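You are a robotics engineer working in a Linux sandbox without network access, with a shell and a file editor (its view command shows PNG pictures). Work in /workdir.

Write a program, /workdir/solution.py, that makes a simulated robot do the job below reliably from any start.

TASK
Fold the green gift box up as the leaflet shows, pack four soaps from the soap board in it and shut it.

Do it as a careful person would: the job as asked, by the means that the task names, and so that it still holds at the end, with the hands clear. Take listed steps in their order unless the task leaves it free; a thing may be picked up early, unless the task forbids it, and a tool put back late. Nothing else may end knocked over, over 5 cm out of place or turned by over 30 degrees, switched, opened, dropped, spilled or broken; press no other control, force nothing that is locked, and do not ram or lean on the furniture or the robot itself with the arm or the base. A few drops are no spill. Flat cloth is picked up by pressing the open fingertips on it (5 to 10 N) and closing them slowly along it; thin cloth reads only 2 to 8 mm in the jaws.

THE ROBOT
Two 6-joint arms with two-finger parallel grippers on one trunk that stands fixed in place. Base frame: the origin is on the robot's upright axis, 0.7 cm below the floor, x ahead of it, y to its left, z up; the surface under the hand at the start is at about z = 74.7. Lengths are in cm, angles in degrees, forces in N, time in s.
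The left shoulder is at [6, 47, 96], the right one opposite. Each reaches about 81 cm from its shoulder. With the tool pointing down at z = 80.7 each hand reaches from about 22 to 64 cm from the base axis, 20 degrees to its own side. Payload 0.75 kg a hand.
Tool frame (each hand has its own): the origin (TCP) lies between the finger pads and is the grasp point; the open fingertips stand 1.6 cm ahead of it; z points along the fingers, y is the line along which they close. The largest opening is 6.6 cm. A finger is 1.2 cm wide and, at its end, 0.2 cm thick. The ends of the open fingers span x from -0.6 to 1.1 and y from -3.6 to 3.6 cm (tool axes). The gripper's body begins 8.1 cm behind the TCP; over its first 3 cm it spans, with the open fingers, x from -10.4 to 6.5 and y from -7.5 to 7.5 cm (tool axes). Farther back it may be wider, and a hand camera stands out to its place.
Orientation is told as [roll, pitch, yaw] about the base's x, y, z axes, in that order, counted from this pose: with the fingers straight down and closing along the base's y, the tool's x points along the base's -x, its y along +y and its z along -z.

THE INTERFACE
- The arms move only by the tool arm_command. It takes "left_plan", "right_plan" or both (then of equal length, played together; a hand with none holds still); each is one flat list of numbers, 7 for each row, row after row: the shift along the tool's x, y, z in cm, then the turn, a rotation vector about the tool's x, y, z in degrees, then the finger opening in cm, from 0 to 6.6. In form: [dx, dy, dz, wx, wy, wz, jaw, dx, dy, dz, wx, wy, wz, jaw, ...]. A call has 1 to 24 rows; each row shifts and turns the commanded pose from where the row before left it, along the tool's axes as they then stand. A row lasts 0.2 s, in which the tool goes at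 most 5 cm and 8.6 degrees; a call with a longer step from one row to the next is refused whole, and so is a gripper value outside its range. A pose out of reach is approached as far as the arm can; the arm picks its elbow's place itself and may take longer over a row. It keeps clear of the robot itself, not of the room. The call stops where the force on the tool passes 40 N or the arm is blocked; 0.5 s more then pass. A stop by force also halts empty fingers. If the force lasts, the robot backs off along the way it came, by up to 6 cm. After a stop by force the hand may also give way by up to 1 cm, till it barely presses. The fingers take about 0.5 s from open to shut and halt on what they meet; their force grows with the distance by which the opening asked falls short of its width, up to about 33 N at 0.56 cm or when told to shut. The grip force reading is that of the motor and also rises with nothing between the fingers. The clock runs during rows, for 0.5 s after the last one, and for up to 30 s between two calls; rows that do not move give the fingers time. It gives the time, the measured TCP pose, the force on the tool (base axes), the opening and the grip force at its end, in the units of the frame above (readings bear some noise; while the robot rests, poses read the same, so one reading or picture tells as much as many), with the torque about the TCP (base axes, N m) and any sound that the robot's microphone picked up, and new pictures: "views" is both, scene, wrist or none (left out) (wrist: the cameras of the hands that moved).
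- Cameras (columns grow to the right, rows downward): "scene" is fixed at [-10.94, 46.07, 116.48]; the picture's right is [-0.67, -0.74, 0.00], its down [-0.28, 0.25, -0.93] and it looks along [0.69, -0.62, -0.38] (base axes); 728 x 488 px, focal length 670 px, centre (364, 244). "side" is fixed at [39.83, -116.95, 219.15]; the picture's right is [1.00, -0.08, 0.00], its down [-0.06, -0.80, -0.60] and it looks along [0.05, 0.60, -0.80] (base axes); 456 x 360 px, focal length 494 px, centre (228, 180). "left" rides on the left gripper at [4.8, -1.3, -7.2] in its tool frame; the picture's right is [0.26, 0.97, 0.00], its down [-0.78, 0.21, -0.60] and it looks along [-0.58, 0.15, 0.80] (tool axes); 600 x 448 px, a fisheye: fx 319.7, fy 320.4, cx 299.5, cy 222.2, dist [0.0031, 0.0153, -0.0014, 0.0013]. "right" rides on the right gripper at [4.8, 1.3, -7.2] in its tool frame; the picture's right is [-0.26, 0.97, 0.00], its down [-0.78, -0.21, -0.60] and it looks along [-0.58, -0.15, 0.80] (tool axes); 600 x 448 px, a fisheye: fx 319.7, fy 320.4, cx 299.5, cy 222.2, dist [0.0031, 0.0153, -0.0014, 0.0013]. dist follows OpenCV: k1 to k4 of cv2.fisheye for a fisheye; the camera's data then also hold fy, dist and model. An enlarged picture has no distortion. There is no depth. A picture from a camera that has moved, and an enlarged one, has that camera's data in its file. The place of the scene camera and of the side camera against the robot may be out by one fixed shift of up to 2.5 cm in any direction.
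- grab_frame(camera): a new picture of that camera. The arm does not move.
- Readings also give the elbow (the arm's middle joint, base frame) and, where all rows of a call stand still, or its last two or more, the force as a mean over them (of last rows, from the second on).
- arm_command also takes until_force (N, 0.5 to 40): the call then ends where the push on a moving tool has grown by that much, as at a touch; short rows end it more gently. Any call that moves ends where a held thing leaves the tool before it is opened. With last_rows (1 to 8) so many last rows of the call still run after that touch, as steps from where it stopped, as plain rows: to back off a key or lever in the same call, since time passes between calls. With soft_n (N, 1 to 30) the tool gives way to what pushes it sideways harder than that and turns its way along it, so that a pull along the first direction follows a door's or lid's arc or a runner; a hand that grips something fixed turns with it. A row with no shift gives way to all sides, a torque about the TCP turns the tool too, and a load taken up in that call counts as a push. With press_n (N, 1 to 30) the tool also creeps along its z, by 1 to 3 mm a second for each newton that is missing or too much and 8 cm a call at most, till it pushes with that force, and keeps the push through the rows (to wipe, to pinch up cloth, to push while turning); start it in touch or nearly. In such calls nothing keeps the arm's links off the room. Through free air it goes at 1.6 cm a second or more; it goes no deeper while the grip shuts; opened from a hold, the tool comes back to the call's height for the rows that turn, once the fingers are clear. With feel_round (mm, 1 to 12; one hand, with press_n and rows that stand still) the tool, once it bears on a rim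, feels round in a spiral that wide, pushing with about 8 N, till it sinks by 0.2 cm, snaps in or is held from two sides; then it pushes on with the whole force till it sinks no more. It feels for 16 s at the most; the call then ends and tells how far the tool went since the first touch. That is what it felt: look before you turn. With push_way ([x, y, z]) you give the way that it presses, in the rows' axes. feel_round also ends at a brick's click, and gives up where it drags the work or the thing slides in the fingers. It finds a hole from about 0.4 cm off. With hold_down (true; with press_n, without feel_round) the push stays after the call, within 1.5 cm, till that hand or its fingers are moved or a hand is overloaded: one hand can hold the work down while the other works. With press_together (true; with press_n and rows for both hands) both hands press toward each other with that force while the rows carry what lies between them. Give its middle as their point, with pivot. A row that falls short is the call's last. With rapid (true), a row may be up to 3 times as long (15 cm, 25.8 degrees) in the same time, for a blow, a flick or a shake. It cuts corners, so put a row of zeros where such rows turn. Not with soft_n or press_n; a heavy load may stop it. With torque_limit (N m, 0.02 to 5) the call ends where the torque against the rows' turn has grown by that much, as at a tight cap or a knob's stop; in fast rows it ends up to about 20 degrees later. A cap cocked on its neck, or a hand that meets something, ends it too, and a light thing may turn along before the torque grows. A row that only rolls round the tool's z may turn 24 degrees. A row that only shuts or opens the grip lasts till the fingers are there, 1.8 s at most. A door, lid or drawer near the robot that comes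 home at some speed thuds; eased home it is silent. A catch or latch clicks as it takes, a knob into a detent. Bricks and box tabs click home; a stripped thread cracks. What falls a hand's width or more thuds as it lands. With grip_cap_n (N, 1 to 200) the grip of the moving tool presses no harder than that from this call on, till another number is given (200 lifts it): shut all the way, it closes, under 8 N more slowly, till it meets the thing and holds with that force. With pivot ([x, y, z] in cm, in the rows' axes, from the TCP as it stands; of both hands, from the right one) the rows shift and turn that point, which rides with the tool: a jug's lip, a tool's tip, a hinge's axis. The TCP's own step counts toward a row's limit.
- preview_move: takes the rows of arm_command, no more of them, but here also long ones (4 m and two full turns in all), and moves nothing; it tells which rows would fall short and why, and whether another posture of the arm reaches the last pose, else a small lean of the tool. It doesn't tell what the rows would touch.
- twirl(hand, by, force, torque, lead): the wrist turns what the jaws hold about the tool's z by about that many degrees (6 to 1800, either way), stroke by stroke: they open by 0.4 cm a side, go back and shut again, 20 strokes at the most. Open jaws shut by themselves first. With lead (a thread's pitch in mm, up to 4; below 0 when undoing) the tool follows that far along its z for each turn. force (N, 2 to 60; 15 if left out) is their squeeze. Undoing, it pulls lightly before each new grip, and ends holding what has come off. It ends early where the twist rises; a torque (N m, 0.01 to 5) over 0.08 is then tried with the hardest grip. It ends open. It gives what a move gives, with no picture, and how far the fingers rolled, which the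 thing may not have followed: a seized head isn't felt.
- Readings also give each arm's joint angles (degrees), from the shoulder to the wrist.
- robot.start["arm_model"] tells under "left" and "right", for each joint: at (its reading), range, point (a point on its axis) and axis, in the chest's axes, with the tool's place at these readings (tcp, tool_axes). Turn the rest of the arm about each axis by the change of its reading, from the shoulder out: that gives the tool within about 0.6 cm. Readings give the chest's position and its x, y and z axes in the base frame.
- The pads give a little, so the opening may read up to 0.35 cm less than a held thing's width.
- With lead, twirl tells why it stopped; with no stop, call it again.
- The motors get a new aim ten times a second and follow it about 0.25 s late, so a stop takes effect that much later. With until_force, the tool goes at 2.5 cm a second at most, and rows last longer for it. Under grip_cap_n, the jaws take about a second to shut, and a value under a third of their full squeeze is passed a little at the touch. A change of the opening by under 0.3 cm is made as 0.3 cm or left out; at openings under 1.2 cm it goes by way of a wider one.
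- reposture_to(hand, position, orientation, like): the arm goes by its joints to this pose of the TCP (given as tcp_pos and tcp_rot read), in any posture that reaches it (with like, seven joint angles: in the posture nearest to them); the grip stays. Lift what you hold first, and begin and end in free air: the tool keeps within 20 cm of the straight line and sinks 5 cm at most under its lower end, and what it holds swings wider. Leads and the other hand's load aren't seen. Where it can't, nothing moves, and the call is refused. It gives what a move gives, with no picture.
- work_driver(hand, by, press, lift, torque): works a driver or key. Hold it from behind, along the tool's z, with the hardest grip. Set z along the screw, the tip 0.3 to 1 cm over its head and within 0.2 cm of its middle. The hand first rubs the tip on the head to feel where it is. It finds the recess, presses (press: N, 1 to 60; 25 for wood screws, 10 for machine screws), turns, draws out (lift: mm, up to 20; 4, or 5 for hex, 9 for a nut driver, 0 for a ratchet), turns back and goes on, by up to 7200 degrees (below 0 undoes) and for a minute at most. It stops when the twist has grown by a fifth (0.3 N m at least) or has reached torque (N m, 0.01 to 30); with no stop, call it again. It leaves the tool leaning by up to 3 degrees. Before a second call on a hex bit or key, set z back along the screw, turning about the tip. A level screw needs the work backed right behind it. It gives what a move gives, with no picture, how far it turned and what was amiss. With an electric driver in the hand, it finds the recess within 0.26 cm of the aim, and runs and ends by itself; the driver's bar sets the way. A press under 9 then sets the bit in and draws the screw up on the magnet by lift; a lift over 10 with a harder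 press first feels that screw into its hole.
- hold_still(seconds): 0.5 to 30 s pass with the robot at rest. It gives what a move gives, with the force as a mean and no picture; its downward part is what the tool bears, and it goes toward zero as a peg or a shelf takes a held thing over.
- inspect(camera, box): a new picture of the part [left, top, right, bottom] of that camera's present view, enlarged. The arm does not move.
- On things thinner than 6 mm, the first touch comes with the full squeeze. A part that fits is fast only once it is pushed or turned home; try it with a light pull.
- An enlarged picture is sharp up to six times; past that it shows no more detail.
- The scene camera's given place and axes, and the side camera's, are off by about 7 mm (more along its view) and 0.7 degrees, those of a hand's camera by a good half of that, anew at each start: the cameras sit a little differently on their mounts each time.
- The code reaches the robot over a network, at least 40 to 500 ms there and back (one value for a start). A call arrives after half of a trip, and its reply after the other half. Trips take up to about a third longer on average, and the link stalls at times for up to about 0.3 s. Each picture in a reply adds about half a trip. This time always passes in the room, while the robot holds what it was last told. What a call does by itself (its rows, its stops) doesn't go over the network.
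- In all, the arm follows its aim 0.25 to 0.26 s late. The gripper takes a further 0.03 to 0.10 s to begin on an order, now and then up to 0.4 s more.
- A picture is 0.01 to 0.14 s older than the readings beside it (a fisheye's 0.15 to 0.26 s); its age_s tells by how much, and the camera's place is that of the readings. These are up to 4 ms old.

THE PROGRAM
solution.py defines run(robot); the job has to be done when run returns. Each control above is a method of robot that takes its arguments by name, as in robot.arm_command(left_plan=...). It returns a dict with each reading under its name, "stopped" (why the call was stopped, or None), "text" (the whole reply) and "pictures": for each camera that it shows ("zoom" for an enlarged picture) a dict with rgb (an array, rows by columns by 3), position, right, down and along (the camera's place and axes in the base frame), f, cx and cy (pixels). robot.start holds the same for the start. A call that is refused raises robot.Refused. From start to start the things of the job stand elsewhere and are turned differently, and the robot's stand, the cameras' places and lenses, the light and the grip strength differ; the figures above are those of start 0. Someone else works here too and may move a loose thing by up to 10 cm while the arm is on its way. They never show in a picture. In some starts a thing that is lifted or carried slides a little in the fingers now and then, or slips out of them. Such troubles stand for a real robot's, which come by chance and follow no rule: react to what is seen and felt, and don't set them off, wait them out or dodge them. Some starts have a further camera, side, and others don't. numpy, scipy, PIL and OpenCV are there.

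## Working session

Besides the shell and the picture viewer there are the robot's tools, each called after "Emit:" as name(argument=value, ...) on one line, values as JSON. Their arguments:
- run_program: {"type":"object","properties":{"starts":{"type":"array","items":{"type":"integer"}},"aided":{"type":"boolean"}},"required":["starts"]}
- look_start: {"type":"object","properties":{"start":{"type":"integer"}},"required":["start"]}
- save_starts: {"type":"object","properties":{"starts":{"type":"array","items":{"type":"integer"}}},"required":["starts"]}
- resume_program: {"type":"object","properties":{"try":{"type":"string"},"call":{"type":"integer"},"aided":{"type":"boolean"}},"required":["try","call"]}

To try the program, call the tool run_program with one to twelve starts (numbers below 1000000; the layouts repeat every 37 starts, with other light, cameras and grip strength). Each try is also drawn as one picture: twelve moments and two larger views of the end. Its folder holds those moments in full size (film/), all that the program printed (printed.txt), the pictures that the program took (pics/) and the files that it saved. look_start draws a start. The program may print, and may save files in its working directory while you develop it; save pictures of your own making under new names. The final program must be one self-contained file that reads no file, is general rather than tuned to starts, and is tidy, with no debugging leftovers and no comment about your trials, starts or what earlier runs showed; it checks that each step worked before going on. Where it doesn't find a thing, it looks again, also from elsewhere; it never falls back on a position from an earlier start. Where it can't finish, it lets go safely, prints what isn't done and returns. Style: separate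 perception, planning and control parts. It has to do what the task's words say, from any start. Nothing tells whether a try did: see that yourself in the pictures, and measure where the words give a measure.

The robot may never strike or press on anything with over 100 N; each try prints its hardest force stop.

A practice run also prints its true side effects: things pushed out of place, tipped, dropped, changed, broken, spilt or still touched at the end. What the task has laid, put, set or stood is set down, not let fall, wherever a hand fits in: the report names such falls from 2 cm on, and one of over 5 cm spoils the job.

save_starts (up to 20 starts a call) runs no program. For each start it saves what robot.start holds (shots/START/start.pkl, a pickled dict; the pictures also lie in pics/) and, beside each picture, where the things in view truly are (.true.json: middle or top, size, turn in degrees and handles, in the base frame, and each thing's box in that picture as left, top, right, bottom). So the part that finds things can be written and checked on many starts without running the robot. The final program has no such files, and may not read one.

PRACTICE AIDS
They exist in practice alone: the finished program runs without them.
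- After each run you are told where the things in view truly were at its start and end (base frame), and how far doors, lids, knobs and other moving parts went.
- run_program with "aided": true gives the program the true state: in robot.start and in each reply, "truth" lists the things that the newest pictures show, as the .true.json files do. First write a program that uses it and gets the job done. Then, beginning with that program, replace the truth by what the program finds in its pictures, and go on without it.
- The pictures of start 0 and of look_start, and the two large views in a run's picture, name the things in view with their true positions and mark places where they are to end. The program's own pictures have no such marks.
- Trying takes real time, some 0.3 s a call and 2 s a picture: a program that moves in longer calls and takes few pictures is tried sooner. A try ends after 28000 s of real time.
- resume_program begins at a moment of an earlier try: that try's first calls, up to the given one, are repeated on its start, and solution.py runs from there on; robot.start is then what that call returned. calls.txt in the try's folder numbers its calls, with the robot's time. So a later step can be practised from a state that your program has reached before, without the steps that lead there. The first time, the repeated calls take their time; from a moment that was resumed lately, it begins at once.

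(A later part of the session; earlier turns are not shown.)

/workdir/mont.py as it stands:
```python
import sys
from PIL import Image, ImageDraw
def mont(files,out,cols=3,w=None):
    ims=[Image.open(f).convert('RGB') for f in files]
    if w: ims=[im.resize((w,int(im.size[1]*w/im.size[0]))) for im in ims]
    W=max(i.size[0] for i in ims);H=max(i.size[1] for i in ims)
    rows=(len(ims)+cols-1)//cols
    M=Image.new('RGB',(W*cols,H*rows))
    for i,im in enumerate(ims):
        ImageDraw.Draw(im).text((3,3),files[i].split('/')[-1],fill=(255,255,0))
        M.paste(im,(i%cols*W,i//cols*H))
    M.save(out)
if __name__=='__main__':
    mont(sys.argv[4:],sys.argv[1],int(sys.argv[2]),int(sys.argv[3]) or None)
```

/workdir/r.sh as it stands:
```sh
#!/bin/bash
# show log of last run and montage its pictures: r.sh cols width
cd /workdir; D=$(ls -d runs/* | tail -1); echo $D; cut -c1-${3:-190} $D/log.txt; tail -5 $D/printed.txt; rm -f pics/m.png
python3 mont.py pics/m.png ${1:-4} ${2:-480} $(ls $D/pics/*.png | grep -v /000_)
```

Emit:
resume_program(try="013_start4", call=24, aided=true)

```text
start 4: the program ran to its end; ended at 171 s after 30 calls; force stops 0; side effects: none; picture: runs/014_start4/film.png
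truly, at the start (base frame, cm): green gift box middle [42.7, -7.5, 74.9], turned 177.0 degrees; soap middle [38.5, 33.1, 76.6], turned -148.0 degrees; green gift box inside top [42.7, -7.6, 75.1], turned 177.0 degrees; soap middle [47.3, 20.7, 76.6], turned -147.0 degrees; soap middle [42.3, 26.4, 76.6], turned -144.0 degrees; soap middle [33.5, 38.8, 76.6], turned -143.0 degrees; green gift box right front ear middle [30.9, 4.0, 74.9], turned to -0.0 degrees (shut 90.0, open 0.0); green gift box right side middle [30.3, -6.8, 74.9], turned to 0.0 degrees (shut 90.0, open 0.0); green gift box front wall middle [43.3, 3.4, 74.9], turned to -0.0 degrees (shut 90.0, open 0.0); green gift box wall top middle [43.5, 6.5, 74.9], turned to -0.0 degrees (shut 90.0, open 0.0); green gift box inner wall middle [43.7, 9.6, 74.9], turned to -0.0 degrees (shut 90.0, open 0.0); green gift box right back ear middle [29.7, -17.5, 74.9], turned to 0.0 degrees (shut 90.0, open 0.0); green gift box back wall middle [42.0, -18.4, 74.9], turned to -0.0 degrees (shut 90.0, open 0.0); green gift box left front ear middle [55.7, 2.5, 74.9], turned to -0.0 degrees (shut 90.0, open 0.0); green gift box left side middle [55.1, -8.2, 74.9], turned to 0.0 degrees (shut 90.0, open 0.0); soap board middle [40.4, 29.7, 75.2], turned -145.0 degrees
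truly, at the end (base frame, cm): green gift box middle [48.1, -6.7, 74.9], turned 179.0 degrees; soap middle [38.6, 33.2, 76.6], turned -147.0 degrees; green gift box inside top [48.1, -6.9, 75.1], turned 179.0 degrees; soap middle [47.4, 20.8, 76.6], turned -146.0 degrees; soap middle [42.3, 26.5, 76.6], turned -143.0 degrees; soap middle [33.5, 38.9, 76.6], turned -142.0 degrees; green gift box right side middle [35.7, -6.5, 75.2], turned to 6.3 degrees (shut 90.0, open 0.0); green gift box right back ear middle [35.5, -17.3, 75.3], turned to 0.8 degrees (shut 90.0, open 0.0); green gift box right front ear middle [35.9, 4.2, 75.2], turned to 0.2 degrees (shut 90.0, open 0.0); green gift box back wall middle [47.9, -17.7, 74.9], turned to 0.0 degrees (shut 90.0, open 0.0); green gift box front wall middle [48.3, 4.2, 74.9], turned to 0.2 degrees (shut 90.0, open 0.0); green gift box right lid wing middle [36.4, -28.2, 74.9], turned to 0.8 degrees (shut 90.0, open 0.0); green gift box wall top middle [48.3, 7.3, 74.9], turned to 0.0 degrees (shut 90.0, open 0.0); green gift box inner wall middle [48.4, 10.3, 75.0], turned to 0.0 degrees (shut 90.0, open 0.0); green gift box lid middle [47.7, -28.1, 74.9], turned to -0.0 degrees (shut 90.0, open 0.0); green gift box left side middle [60.5, -6.9, 74.9], turned to 0.0 degrees (shut 90.0, open 0.0)
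truly, parts that move: green gift box right front ear turns from 90 (shut) to 0 (open) degrees: -0 at the start, -0 to 0.2 on the way, 0.2 at the end; green gift box right side turns from 90 (shut) to 0 (open) degrees: 0 at the start, 0 to 21.7 on the way, 6.3 at the end; green gift box front wall turns from 90 (shut) to 0 (open) degrees: -0 at the start, -0 to 0.2 on the way, 0.2 at the end; green gift box wall top turns from 90 (shut) to 0 (open) degrees: -0 at the start, -0 to -0 on the way, 0 at the end; green gift box inner wall turns from 90 (shut) to 0 (open) degrees: -0 at the start, -0 to -0 on the way, 0 at the end; green gift box right back ear turns from 90 (shut) to 0 (open) degrees: 0 at the start, 0 to 0.8 on the way, 0.8 at the end; green gift box back wall turns from 90 (shut) to 0 (open) degrees: -0 at the start, -0 to 0.1 on the way, 0 at the end; green gift box left front ear turns from 90 (shut) to 0 (open) degrees: -0 at the start, -0 to -0 on the way, -0 at the end
```

```bash
cd /workdir; ./r.sh 4 420 | sed -E 's/er \[[^]]*\] //'
```

```text
runs/014_start4
25 hold r e [-0.28  0.73  1.47] F [-9. -4. 16.] gap 4.25 0.0 box[46.3, -6.7, 75.0] -6.0 t0
27 rel r e [0.06 0.78 1.49] F [7. 8. 9.] gap 6.45 0.0 box[46.6, -6.5, 74.9] -6.0 t0 rs=1
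box[46.6, -6.5, 74.9] -6.0 t0 rs=1
box[46.6, -6.5, 74.9] -6.0 t0 rs=1
box[46.6, -6.5, 74.9] -6.0 t0 rs=1
31  r e [0.11 0.67 0.94] F [5. 9. 3.] gap 6.55 0.0 box[46.7, -6.7, 74.9] -6.0 t0 rs=3
33 hold r e [-0.48  0.57  0.91] F [-11.  -8.  16.] gap 2.9 0.1 box[47.8, -7.4, 75.0] -8.0 t1
34 rel r e [0.54 0.39 0.89] F [6. 7. 1.] gap 6.6 0.4 box[48.7, -7.3, 75.0] -6.0 t1
box[48.7, -7.3, 75.0] -6.0 t1
36 hold r e [-0.44  0.66  0.92] F [-10.  -6.  12.] gap 0.9 0.1 box[48.1, -6.8, 75.0] -5.0 t1
38 rel r e [0.58 0.3  0.88] F [7. 6. 2.] gap 6.6 0.2 box[49.0, -7.1, 75.0] -5.0 t1
box[48.9, -7.1, 75.0] -4.0 t1
40 hold r e [-0.76  0.64  0.92] F [-12.  -6.  14.] gap 0.68 0.1 box[47.8, -6.4, 75.1] -3.0 t1
41 rel r e [0.55 0.36 0.88] F [6. 7. 2.] gap 6.58 0.7 box[49.2, -6.9, 75.0] -4.0 t1
box[49.2, -6.9, 75.0] -4.0 t1
43 hold r e [-0.59  0.5   0.95] F [-12.  -6.  13.] gap 0.8 0.1 box[48.3, -6.6, 75.1] -3.0 t1
44 rel r e [0.39 0.49 0.9 ] F [6. 7. 2.] gap 6.6 0.0 box[49.3, -6.6, 75.1] -3.0 t1
box[49.3, -6.6, 75.1] -3.0 t1
46 hold r e [-0.53  0.55  1.02] F [-1.  3. 12.] gap 0.78 0.0 box[48.4, -6.3, 75.1] -2.0 t1
48 rel r e [0.13 0.37 0.83] F [5. 7. 2.] gap 6.6 0.0 box[48.2, -6.6, 74.9] -1.0 t0 rs=1
box[48.2, -6.6, 74.9] -1.0 t0 rs=2
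50  r e [-0.52 -0.33 -0.32] F [ 1.  0. -4.] gap 6.58 0.0 box[48.1, -6.7, 74.9] -1.0 t0 rs=6
box[48.1, -6.7, 74.9] -1.0 t0 rs=6
box[48.1, -6.7, 74.9] -1.0 t0 rs=6
box[48.1, -6.7, 74.9] -1.0 t0 rs=6
box[48.1, -6.7, 74.9] -1.0 t0 rs=6
```

View /workdir/pics/m.png

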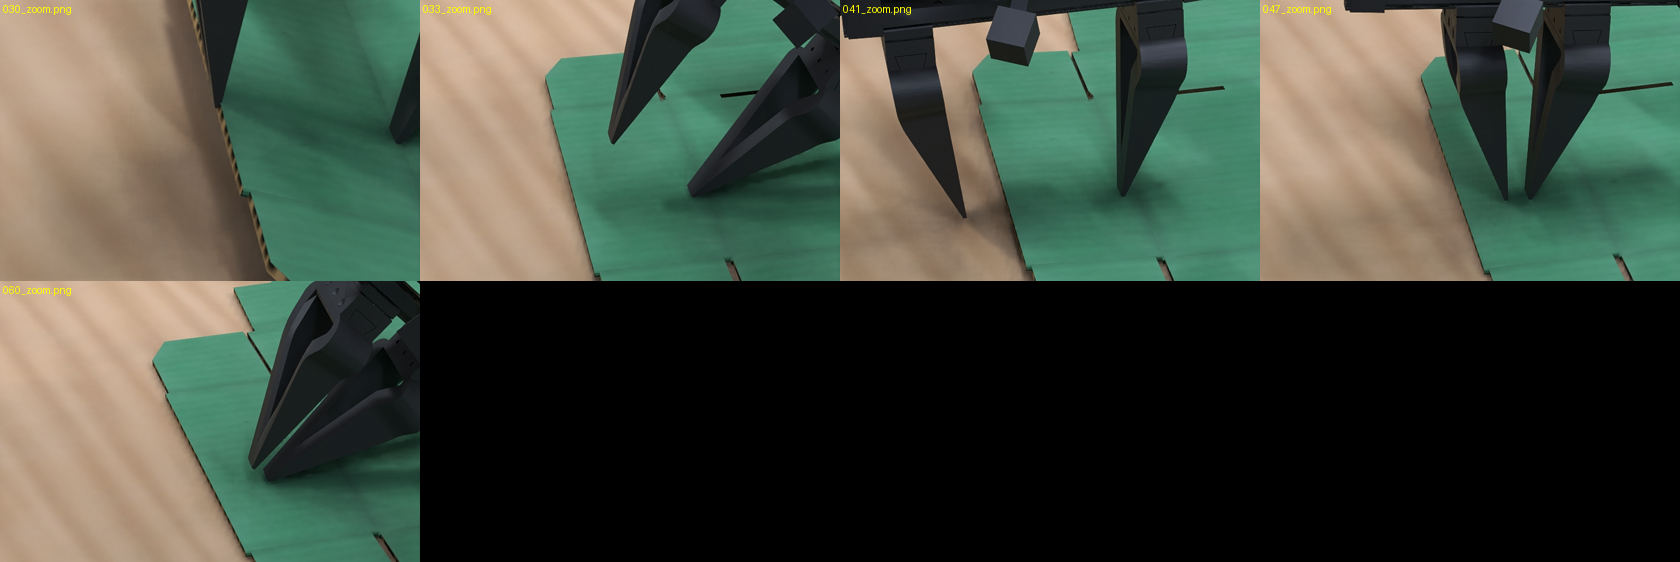

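```bash
cd /workdir && ls && cat mk.sh r.sh && ls runs
```

```text
__pycache__
dev
geo0.py
mk.sh
mont.py
pics
r.sh
rect0.py
runs
shots
solution.py
src
start0
summ.py
top0.py
#!/bin/bash
cd /workdir; cat "$@" > solution.py; python3 -m py_compile solution.py
#!/bin/bash
# show log of last run and montage its pictures: r.sh cols width
cd /workdir; D=$(ls -d runs/* | tail -1); echo $D; cut -c1-${3:-190} $D/log.txt; tail -5 $D/printed.txt; rm -f pics/m.png
python3 mont.py pics/m.png ${1:-4} ${2:-480} $(ls $D/pics/*.png | grep -v /000_)
003_start8
004_start4
005_start27
005_start4
006_start4
007_start4
008_start4
009_start4
010_start4
011_start4
012_start4
013_start4
014_start4
```

```bash
cd /workdir && cat src/10_geometry.py src/50_arm.py dev/x.py dev/e.py
```

```text
import numpy as np
import cv2
from scipy.ndimage import map_coordinates
from scipy.spatial.transform import Rotation

# ======================================================================================
# Geometry (cm and degrees; a pose is a 4 x 4 matrix)
# ======================================================================================

EX, EY, EZ = np.eye(3)
DOWN = np.diag([-1.0, 1.0, -1.0])
HANDS = ("left", "right")


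def sind(a):
    return np.sin(np.radians(a))


def cosd(a):
    return np.cos(np.radians(a))


def atand(y, x):
    return np.degrees(np.arctan2(y, x))


def wrap(a):
    return (a + 180.0) % 360.0 - 180.0


def length(v):
    return np.linalg.norm(v, axis=-1)


def unit(v):
    v = np.asarray(v, float)
    return v / (length(v)[..., None] + 1e-12)


def turn(vector):
    """Rotation matrix of a rotation vector."""
    x, y, z = np.radians(vector)
    angle = (x * x + y * y + z * z) ** 0.5 + 1e-12
    k = np.array([[0, -z, y], [z, 0, -x], [-y, x, 0]]) / angle
    return np.eye(3) + np.sin(angle) * k + (1 - np.cos(angle)) * k @ k


def turn_vector(rotation):
    return Rotation.from_matrix(rotation).as_rotvec(degrees=True)


def pose(rotation=None, place=(0, 0, 0)):
    T = np.eye(4)
    if rotation is not None:
        T[:3, :3] = rotation
    T[:3, 3] = place
    return T


def shift(x=0.0, y=0.0, z=0.0):
    return pose(None, (x, y, z))


def flat_pose(x, y, yaw, z=0.0):
    return pose(turn(EZ * yaw), (x, y, z))


def yaw_of(T):
    return atand(T[1, 0], T[0, 0])


def about(point, vector):
    """The rigid motion that turns by a rotation vector about a point."""
    R = turn(vector)
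    return pose(R, np.asarray(point) - R @ point)


def inverse(T):
    return pose(T[:3, :3].T, -T[:3, :3].T @ T[:3, 3])


def apply(T, points):
    return np.asarray(points, float) @ T[:3, :3].T + T[:3, 3]


def blend(A, B, t):
    R = A[:3, :3] @ turn(turn_vector(A[:3, :3].T @ B[:3, :3]) * t)
    return pose(R, A[:3, 3] * (1 - t) + B[:3, 3] * t)


def separation(A, B):
    """Distance and angle between two poses."""
    cosine = (np.trace(A[:3, :3].T @ B[:3, :3]) - 1) / 2
    return length(A[:3, 3] - B[:3, 3]), np.degrees(np.arccos(np.clip(cosine, -1, 1)))


class Kinematics:
    """One six-joint arm. Joint angles are counted as for the right arm."""

    JOINTS = [0, 1, 3, 4, 5, 6]

    def __init__(self, start, hand):
        model = start["arm_model"][hand]
        points = np.array(model["point"])
        self.sign = np.array([1, 1, 1, 1, 1, 1] if hand == "right" else [-1, 1, 1, -1, 1, -1])
        self.limits = np.sort(np.array(model["range"])[self.JOINTS] * self.sign[:, None])
        self.shoulder = points[1] + np.round(start["chest position"], 1)
        upper = points[3] - points[1]
        self.upper = length(upper)
        self.fore = length(points[5] - points[3])
        self.hand = length(points[5] - model["tcp"])
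        heading = model["at"][0] * self.sign[0]
        self.crook = atand(upper @ turn(EZ * heading)[:, 0], upper[2]) - model["at"][1]

    def links(self, q):
        """Tool pose, elbow, wrist and the six joint axes."""
        waist = turn(EZ * q[0])
        lean = q[1] + self.crook
        elbow = self.shoulder + waist @ [sind(lean), 0, cosd(lean)] * self.upper
        fore = waist @ turn(EY * (q[1] + q[2]))
        wrist = elbow + fore[:, 2] * self.fore
        rolled = fore @ turn(EZ * q[3])
        tool = rolled @ turn(EY * q[4]) @ turn(EZ * q[5])
        axes = np.array([EZ, waist[:, 1], waist[:, 1], fore[:, 2], rolled[:, 1], tool[:, 2]])
        return pose(tool, wrist + tool[:, 2] * self.hand), elbow, wrist, axes

    def forward(self, q):
        return self.links(q)[0]

    def jacobian(self, q):
        """Shift of the TCP and turn of the tool for one degree of each joint."""
        T, elbow, wrist, axes = self.links(q)
        centres = np.array([self.shoulder, self.shoulder, elbow, wrist, wrist, wrist])
        return np.c_[np.radians(np.cross(axes, T[:3, 3] - centres)), axes].T

    def solve(self, T, near=None):
        """Joint angles for a pose (the arm stretched towards it, where it is too far)."""
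        d = T[:3, 3] - T[:3, 2] * self.hand - self.shoulder
        reach = min(length(d), self.upper + self.fore - 1e-6)
        cosine = (reach ** 2 - self.upper ** 2 - self.fore ** 2) / (2 * self.upper * self.fore)
        bend = np.degrees(np.arccos(np.clip(cosine, -1, 1)))
        lean = atand(length(d[:2]), d[2]) - atand(self.fore * sind(bend), self.upper + self.fore * cosd(bend))
        heading = atand(d[1], d[0])
        W = (turn(EZ * heading) @ turn(EY * (lean + bend))).T @ T[:3, :3]
        roll = atand(W[1, 2], W[0, 2])
        pitch = atand(np.hypot(W[0, 2], W[1, 2]), W[2, 2])
        spin = atand(W[2, 1], -W[2, 0])
        if near is not None and abs(wrap(roll - near[3])) > 90:
            roll, pitch, spin = wrap(roll + 180), -pitch, wrap(spin + 180)
        return np.array([heading, lean - self.crook, bend + self.crook, roll, pitch, spin])


# ======================================================================================
# Control: the arms
# ======================================================================================

class Arm:
    """Turns true tool poses into rows, allowing for encoder offsets, sag and friction.

    A joint trails its command by a fixed play against its last motion. A Kalman filter
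    learns that play, the sag and the error of the assumed commanded pose from free moves.
    """

    PLAY = np.array([0.2, 1.15, 0.3, 0.13, 0.32, 0.25])
    SAG = np.array([0.0, 0.55, 0.3, 0.0, 0.0, 0.0])
    NOISE = np.array([0.07, 0.17, 0.17, 0.12, 0.17, 0.2])

    def __init__(self, start, hand):
        self.hand = hand
        self.kin = Kinematics(start, hand)
        self.offset = np.zeros(6)
        self.read(start)
        self.aim = self.joints.copy()
        self.jaw = float(np.clip(self.gap, 0, 6.6))
        self.heading = np.zeros(6)
        self.commanded = self.kin.forward(self.joints - self.SAG)
        self.anchor = self.commanded[:3, 3].copy()
        self.state = np.r_[np.zeros(6), self.PLAY, self.SAG]
        self.spread = np.diag(np.r_[[0.2] * 6, self.PLAY * 0.25, 0.05, 0.3, 0.2, 0.1, 0.1, 0.1] ** 2)

    def read(self, reply):
        name = self.hand + "_"
        R = Rotation.from_euler("xyz", reply[name + "tcp_rot"], degrees=True).as_matrix() @ DOWN
        self.reading = pose(R, reply[name + "tcp_pos"])
        q = np.array(reply[name + "joint angles"])[Kinematics.JOINTS] * self.kin.sign
        J = self.kin.jacobian(q)[:3]
        miss = self.reading[:3, 3] - self.kin.forward(q)[:3, 3]
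        self.joints = q + J.T @ np.linalg.solve(J @ J.T + 0.01 * np.eye(3), miss)
        self.gap = reply[name + "finger_gap"]
        self.force = np.array(reply[name + "wrist_force"])

    @property
    def pose(self):
        """Where the tool truly is."""
        return self.kin.forward(self.joints + self.offset)

    @property
    def goal(self):
        """The true pose that the tool was last sent to."""
        return self.kin.forward(self.aim + self.offset)

    def _lag_model(self, q):
        arm = self.kin.forward(q)[:3, 3] - self.anchor
        carry = np.eye(6)
        carry[:3, 3:] = np.radians(np.cross(np.eye(3), arm)).T
        J = self.kin.jacobian(q)
        to_joints = np.linalg.solve(J.T @ J + 1e-3 * np.eye(6), J.T)
        return np.c_[to_joints @ carry, -np.diag(self.heading), np.eye(6)]

    def row(self, q_true, jaw):
        """The row that brings the joints to these true angles."""
        q = q_true - self.offset
        self.heading = np.clip(self.heading + (q - self.aim) / 0.12, -1, 1)
        self.aim, self.jaw = q, float(np.clip(jaw, 0, 6.6))
        step = inverse(self.commanded) @ self.kin.forward(q - self._lag_model(q) @ self.state)
        move, spin = step[:3, 3], turn_vector(step[:3, :3])
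        move = move * min(1, 4.95 / (length(move) + 1e-9))
        spin = spin * min(1, 8.55 / (length(spin) + 1e-9))
        self.commanded = self.commanded @ pose(turn(spin), move)
        return [float(x) for x in (*move, *spin, self.jaw)]

    def learn(self):
        """Update the lag model after a move that ended in free air."""
        H = self._lag_model(self.aim)
        noise = self.NOISE + self.PLAY * (1 - np.abs(self.heading))
        self.spread += np.diag(np.r_[[0] * 12, self.NOISE * 0.15] ** 2)
        gain = self.spread @ H.T @ np.linalg.inv(H @ self.spread @ H.T + np.diag(noise ** 2))
        self.state += gain @ np.clip(self.joints - self.aim, -4 * noise, 4 * noise)
        self.spread -= gain @ H @ self.spread

    def resynchronise(self):
        """After a stop the commanded pose is known only roughly: start from the readings."""
        self.aim = self.joints.copy()
        self.heading[:] = 0
        self.state[:6] = 0
        self.commanded = self.kin.forward(self.joints - self.state[12:])
        self.anchor = self.commanded[:3, 3].copy()
        self.spread[:6, :] = self.spread[:, :6] = 0
        self.spread[:6, :6] = np.eye(6)


import pickle,builtins
np.set_printoptions(precision=2,suppress=True,linewidth=200)
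_log=open('log.txt','w')
def print(*a): builtins.print(*a,file=_log,flush=True)
def keep(r,name): pickle.dump(r,open(name+'.pkl','wb'))
def tr(r):
    o=[]
    for t in r.get('truth',[]):
        if t['name']=='green gift box': o.insert(0,f"box{t['centre']} {t['yaw']%360-180} t{t['tilt']}")
        elif 'now' in t and abs(t['now'])>=1: o.append(''.join(w[0] for w in t['name'].split()[3:])+'=%d'%t['now'])
    return ' '.join(o[:1]+sorted(o[1:]))
def true_box(r):
    th={t['name'][15:]:t for t in r['truth'] if t['name'].startswith('green')}
    M={'back wall':(0,-8.16),'right side':(-9.65,0),'left side':(9.65,0),'front wall':(0,8.15)}
    A=np.array([M[k] for k in M if k in th]+[(0,0)]);Bq=np.array([th[k]['pivot'][:2] for k in M if k in th]+[th['']['centre'][:2]])
    a=A-A.mean(0);b=Bq-Bq.mean(0);an=atand((a[:,0]*b[:,1]-a[:,1]*b[:,0]).sum(),(a*b).sum())
    return flat_pose(*(Bq.mean(0)-turn(EZ*an)[:2,:2]@A.mean(0)),an,(np.mean(th['']['foot_top_z'])+th['']['centre'][2])/2)
class Bot:
    def __init__(s,robot):
        s.robot=robot;s.r=robot.start;s.n=0
        s.a={h:Arm(s.r,h) for h in HANDS}
    def save(s):
        pickle.dump((s.n,{h:{k:v for k,v in a.__dict__.items() if k!='kin'} for h,a in s.a.items()},getattr(s,'ex',None)),open('st%03d.pkl'%s.n,'wb'))
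    def load(s,run,n):
        s.n,d,s.ex=pickle.load(open('/workdir/runs/%s/st%03d.pkl'%(run,n),'rb'))
        for h in d: s.a[h].__dict__.update(d[h])
    def zoom(s,P,rad=20,cam='scene'):
        p=s.cams[cam];d=np.array(P)-p['position'];z=d@p['along'];x=p['cx']+p['f']*(d@p['right'])/z;y=p['cy']+p['f']*(d@p['down'])/z;r=p['f']*rad/z
        s.r=s.robot.inspect(camera=cam,box=[int(max(0,x-r)),int(max(0,y-r*.67)),int(min(2*p['cx'],x+r)),int(min(2*p['cy'],y+r*.67))]);s.n+=1;s.save()
    def go(s,left=None,right=None,v=2.5,w=6.,views=None,tag='',free=True,**kw):
        paths={h:p if isinstance(p,list) else [p] for h,p in (('left',left),('right',right)) if p is not None}
        rows={h:[] for h in paths}
        for i in range(max(map(len,paths.values()))):
            n=1
            for h,p in paths.items():
                d,a=separation(s.a[h].goal,p[min(i,len(p)-1)][0]);n=max(n,int(np.ceil(d/v)),int(np.ceil(a/w)))
            for h,p in paths.items():
                T,j=p[min(i,len(p)-1)];a=s.a[h];A=a.goal;j0=a.jaw
                for k in range(1,n+1): rows[h].append(a.row(a.kin.solve(blend(A,T,k/n),a.aim+a.offset),j0+(j-j0)*k/n))
        N=len(next(iter(rows.values())))
        for i in range(0,N,24):
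            args={h+'_plan':[x for r in rows[h][i:i+24] for x in r] for h in rows}
            if views and i+24>=N: args['views']=views
            s.r=s.robot.arm_command(**args,**kw); s.n+=1
            odd=[l for l in s.r['text'].split('\n') if not l.startswith(('left_','right_','chest','clock','truth')) and 'joints allow' not in l and 'picture' not in l]
            if odd: print('  !!',[l[:200] for l in odd])
            if s.r['stopped']: break
        for h in HANDS: s.a[h].read(s.r)
        for h in rows:
            a=s.a[h]
            print(s.n,tag,h[0],'e',a.pose[:3,3]-a.goal[:3,3],'er',turn_vector(a.pose[:3,:3]@a.goal[:3,:3].T).round(1),'F',a.force.round(0),'gap',a.gap,s.r[h+'_finger_force'],tr(s.r))
            if s.r['stopped'] or 'out of reach' in s.r['text']: a.resynchronise()
            elif free: a.learn()
        s.save()
        if 'out of reach' in s.r['text'] and not getattr(s,'lax',0): raise SystemExit
        return s.r
def tipat(R,p,side=0,jaw=0.): return (pose(R,np.array(p)-R@[.25,side*jaw/2,1.6]),jaw)
def setup4(robot):
    b=Bot(robot); b.a['right'].offset=np.array([-0.69,0.08,-0.3,1.37,2.28,-2.47])
    b.cams=pickle.load(open('/workdir/shots/4/start.pkl','rb'))['pictures']
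    return b,shift(-.58,.18,.14)@true_box(robot.start)
def tool(lean_dir,lean,yaw):
    "wrist leans toward heading lean_dir by lean; yaw: heading of tool -x"
    return turn(np.cross(EZ,[cosd(lean_dir),sind(lean_dir),0])*lean)@turn(EZ*yaw)@DOWN
def run(robot):
    b,B=setup4(robot); b.load('013_start4',24)
    a=b.a['right'];G=a.goal;tip=apply(G,[.25,-a.jaw/2,1.6]);R=G[:3,:3]
    ax=B[:3,1]
    P=lambda t,j,dz=0:tipat(turn(ax*(t-20))@R,tip+[0,0,dz],-1,j)
    b.go(right=[P(30,4.6),P(42,4.4)],free=False,tag='hold');b.zoom(apply(B,[-10,-2,3]),9)
    b.go(right=P(42,6.6),free=False,tag='rel')
    for i in (.5,1,4): print(tr(robot.hold_still(seconds=i)));b.n+=1
    b.go(right=P(0,6.6,.5),free=False);b.zoom(apply(B,[-10,-2,3]),9)
    for t,j in ((10,3),(5,.9),(20,.9),(35,.9),(48,.9)):
        b.go(right=[P(5,4.5,.5),P(t*.5,3,.5),P(t,j,.5)],free=False,tag='hold')
        if t in (5,48): b.zoom(apply(B,[-10,-2,3]),9)
        b.go(right=[P(t,4,.5),P(0,6.6,.5)],free=False,tag='rel')
        for i in (3,): print(tr(robot.hold_still(seconds=i)));b.n+=1
    b.go(right=P(0,6.6,10))
    for i in (.5,10,30,30): print(tr(robot.hold_still(seconds=i)));b.n+=1
```

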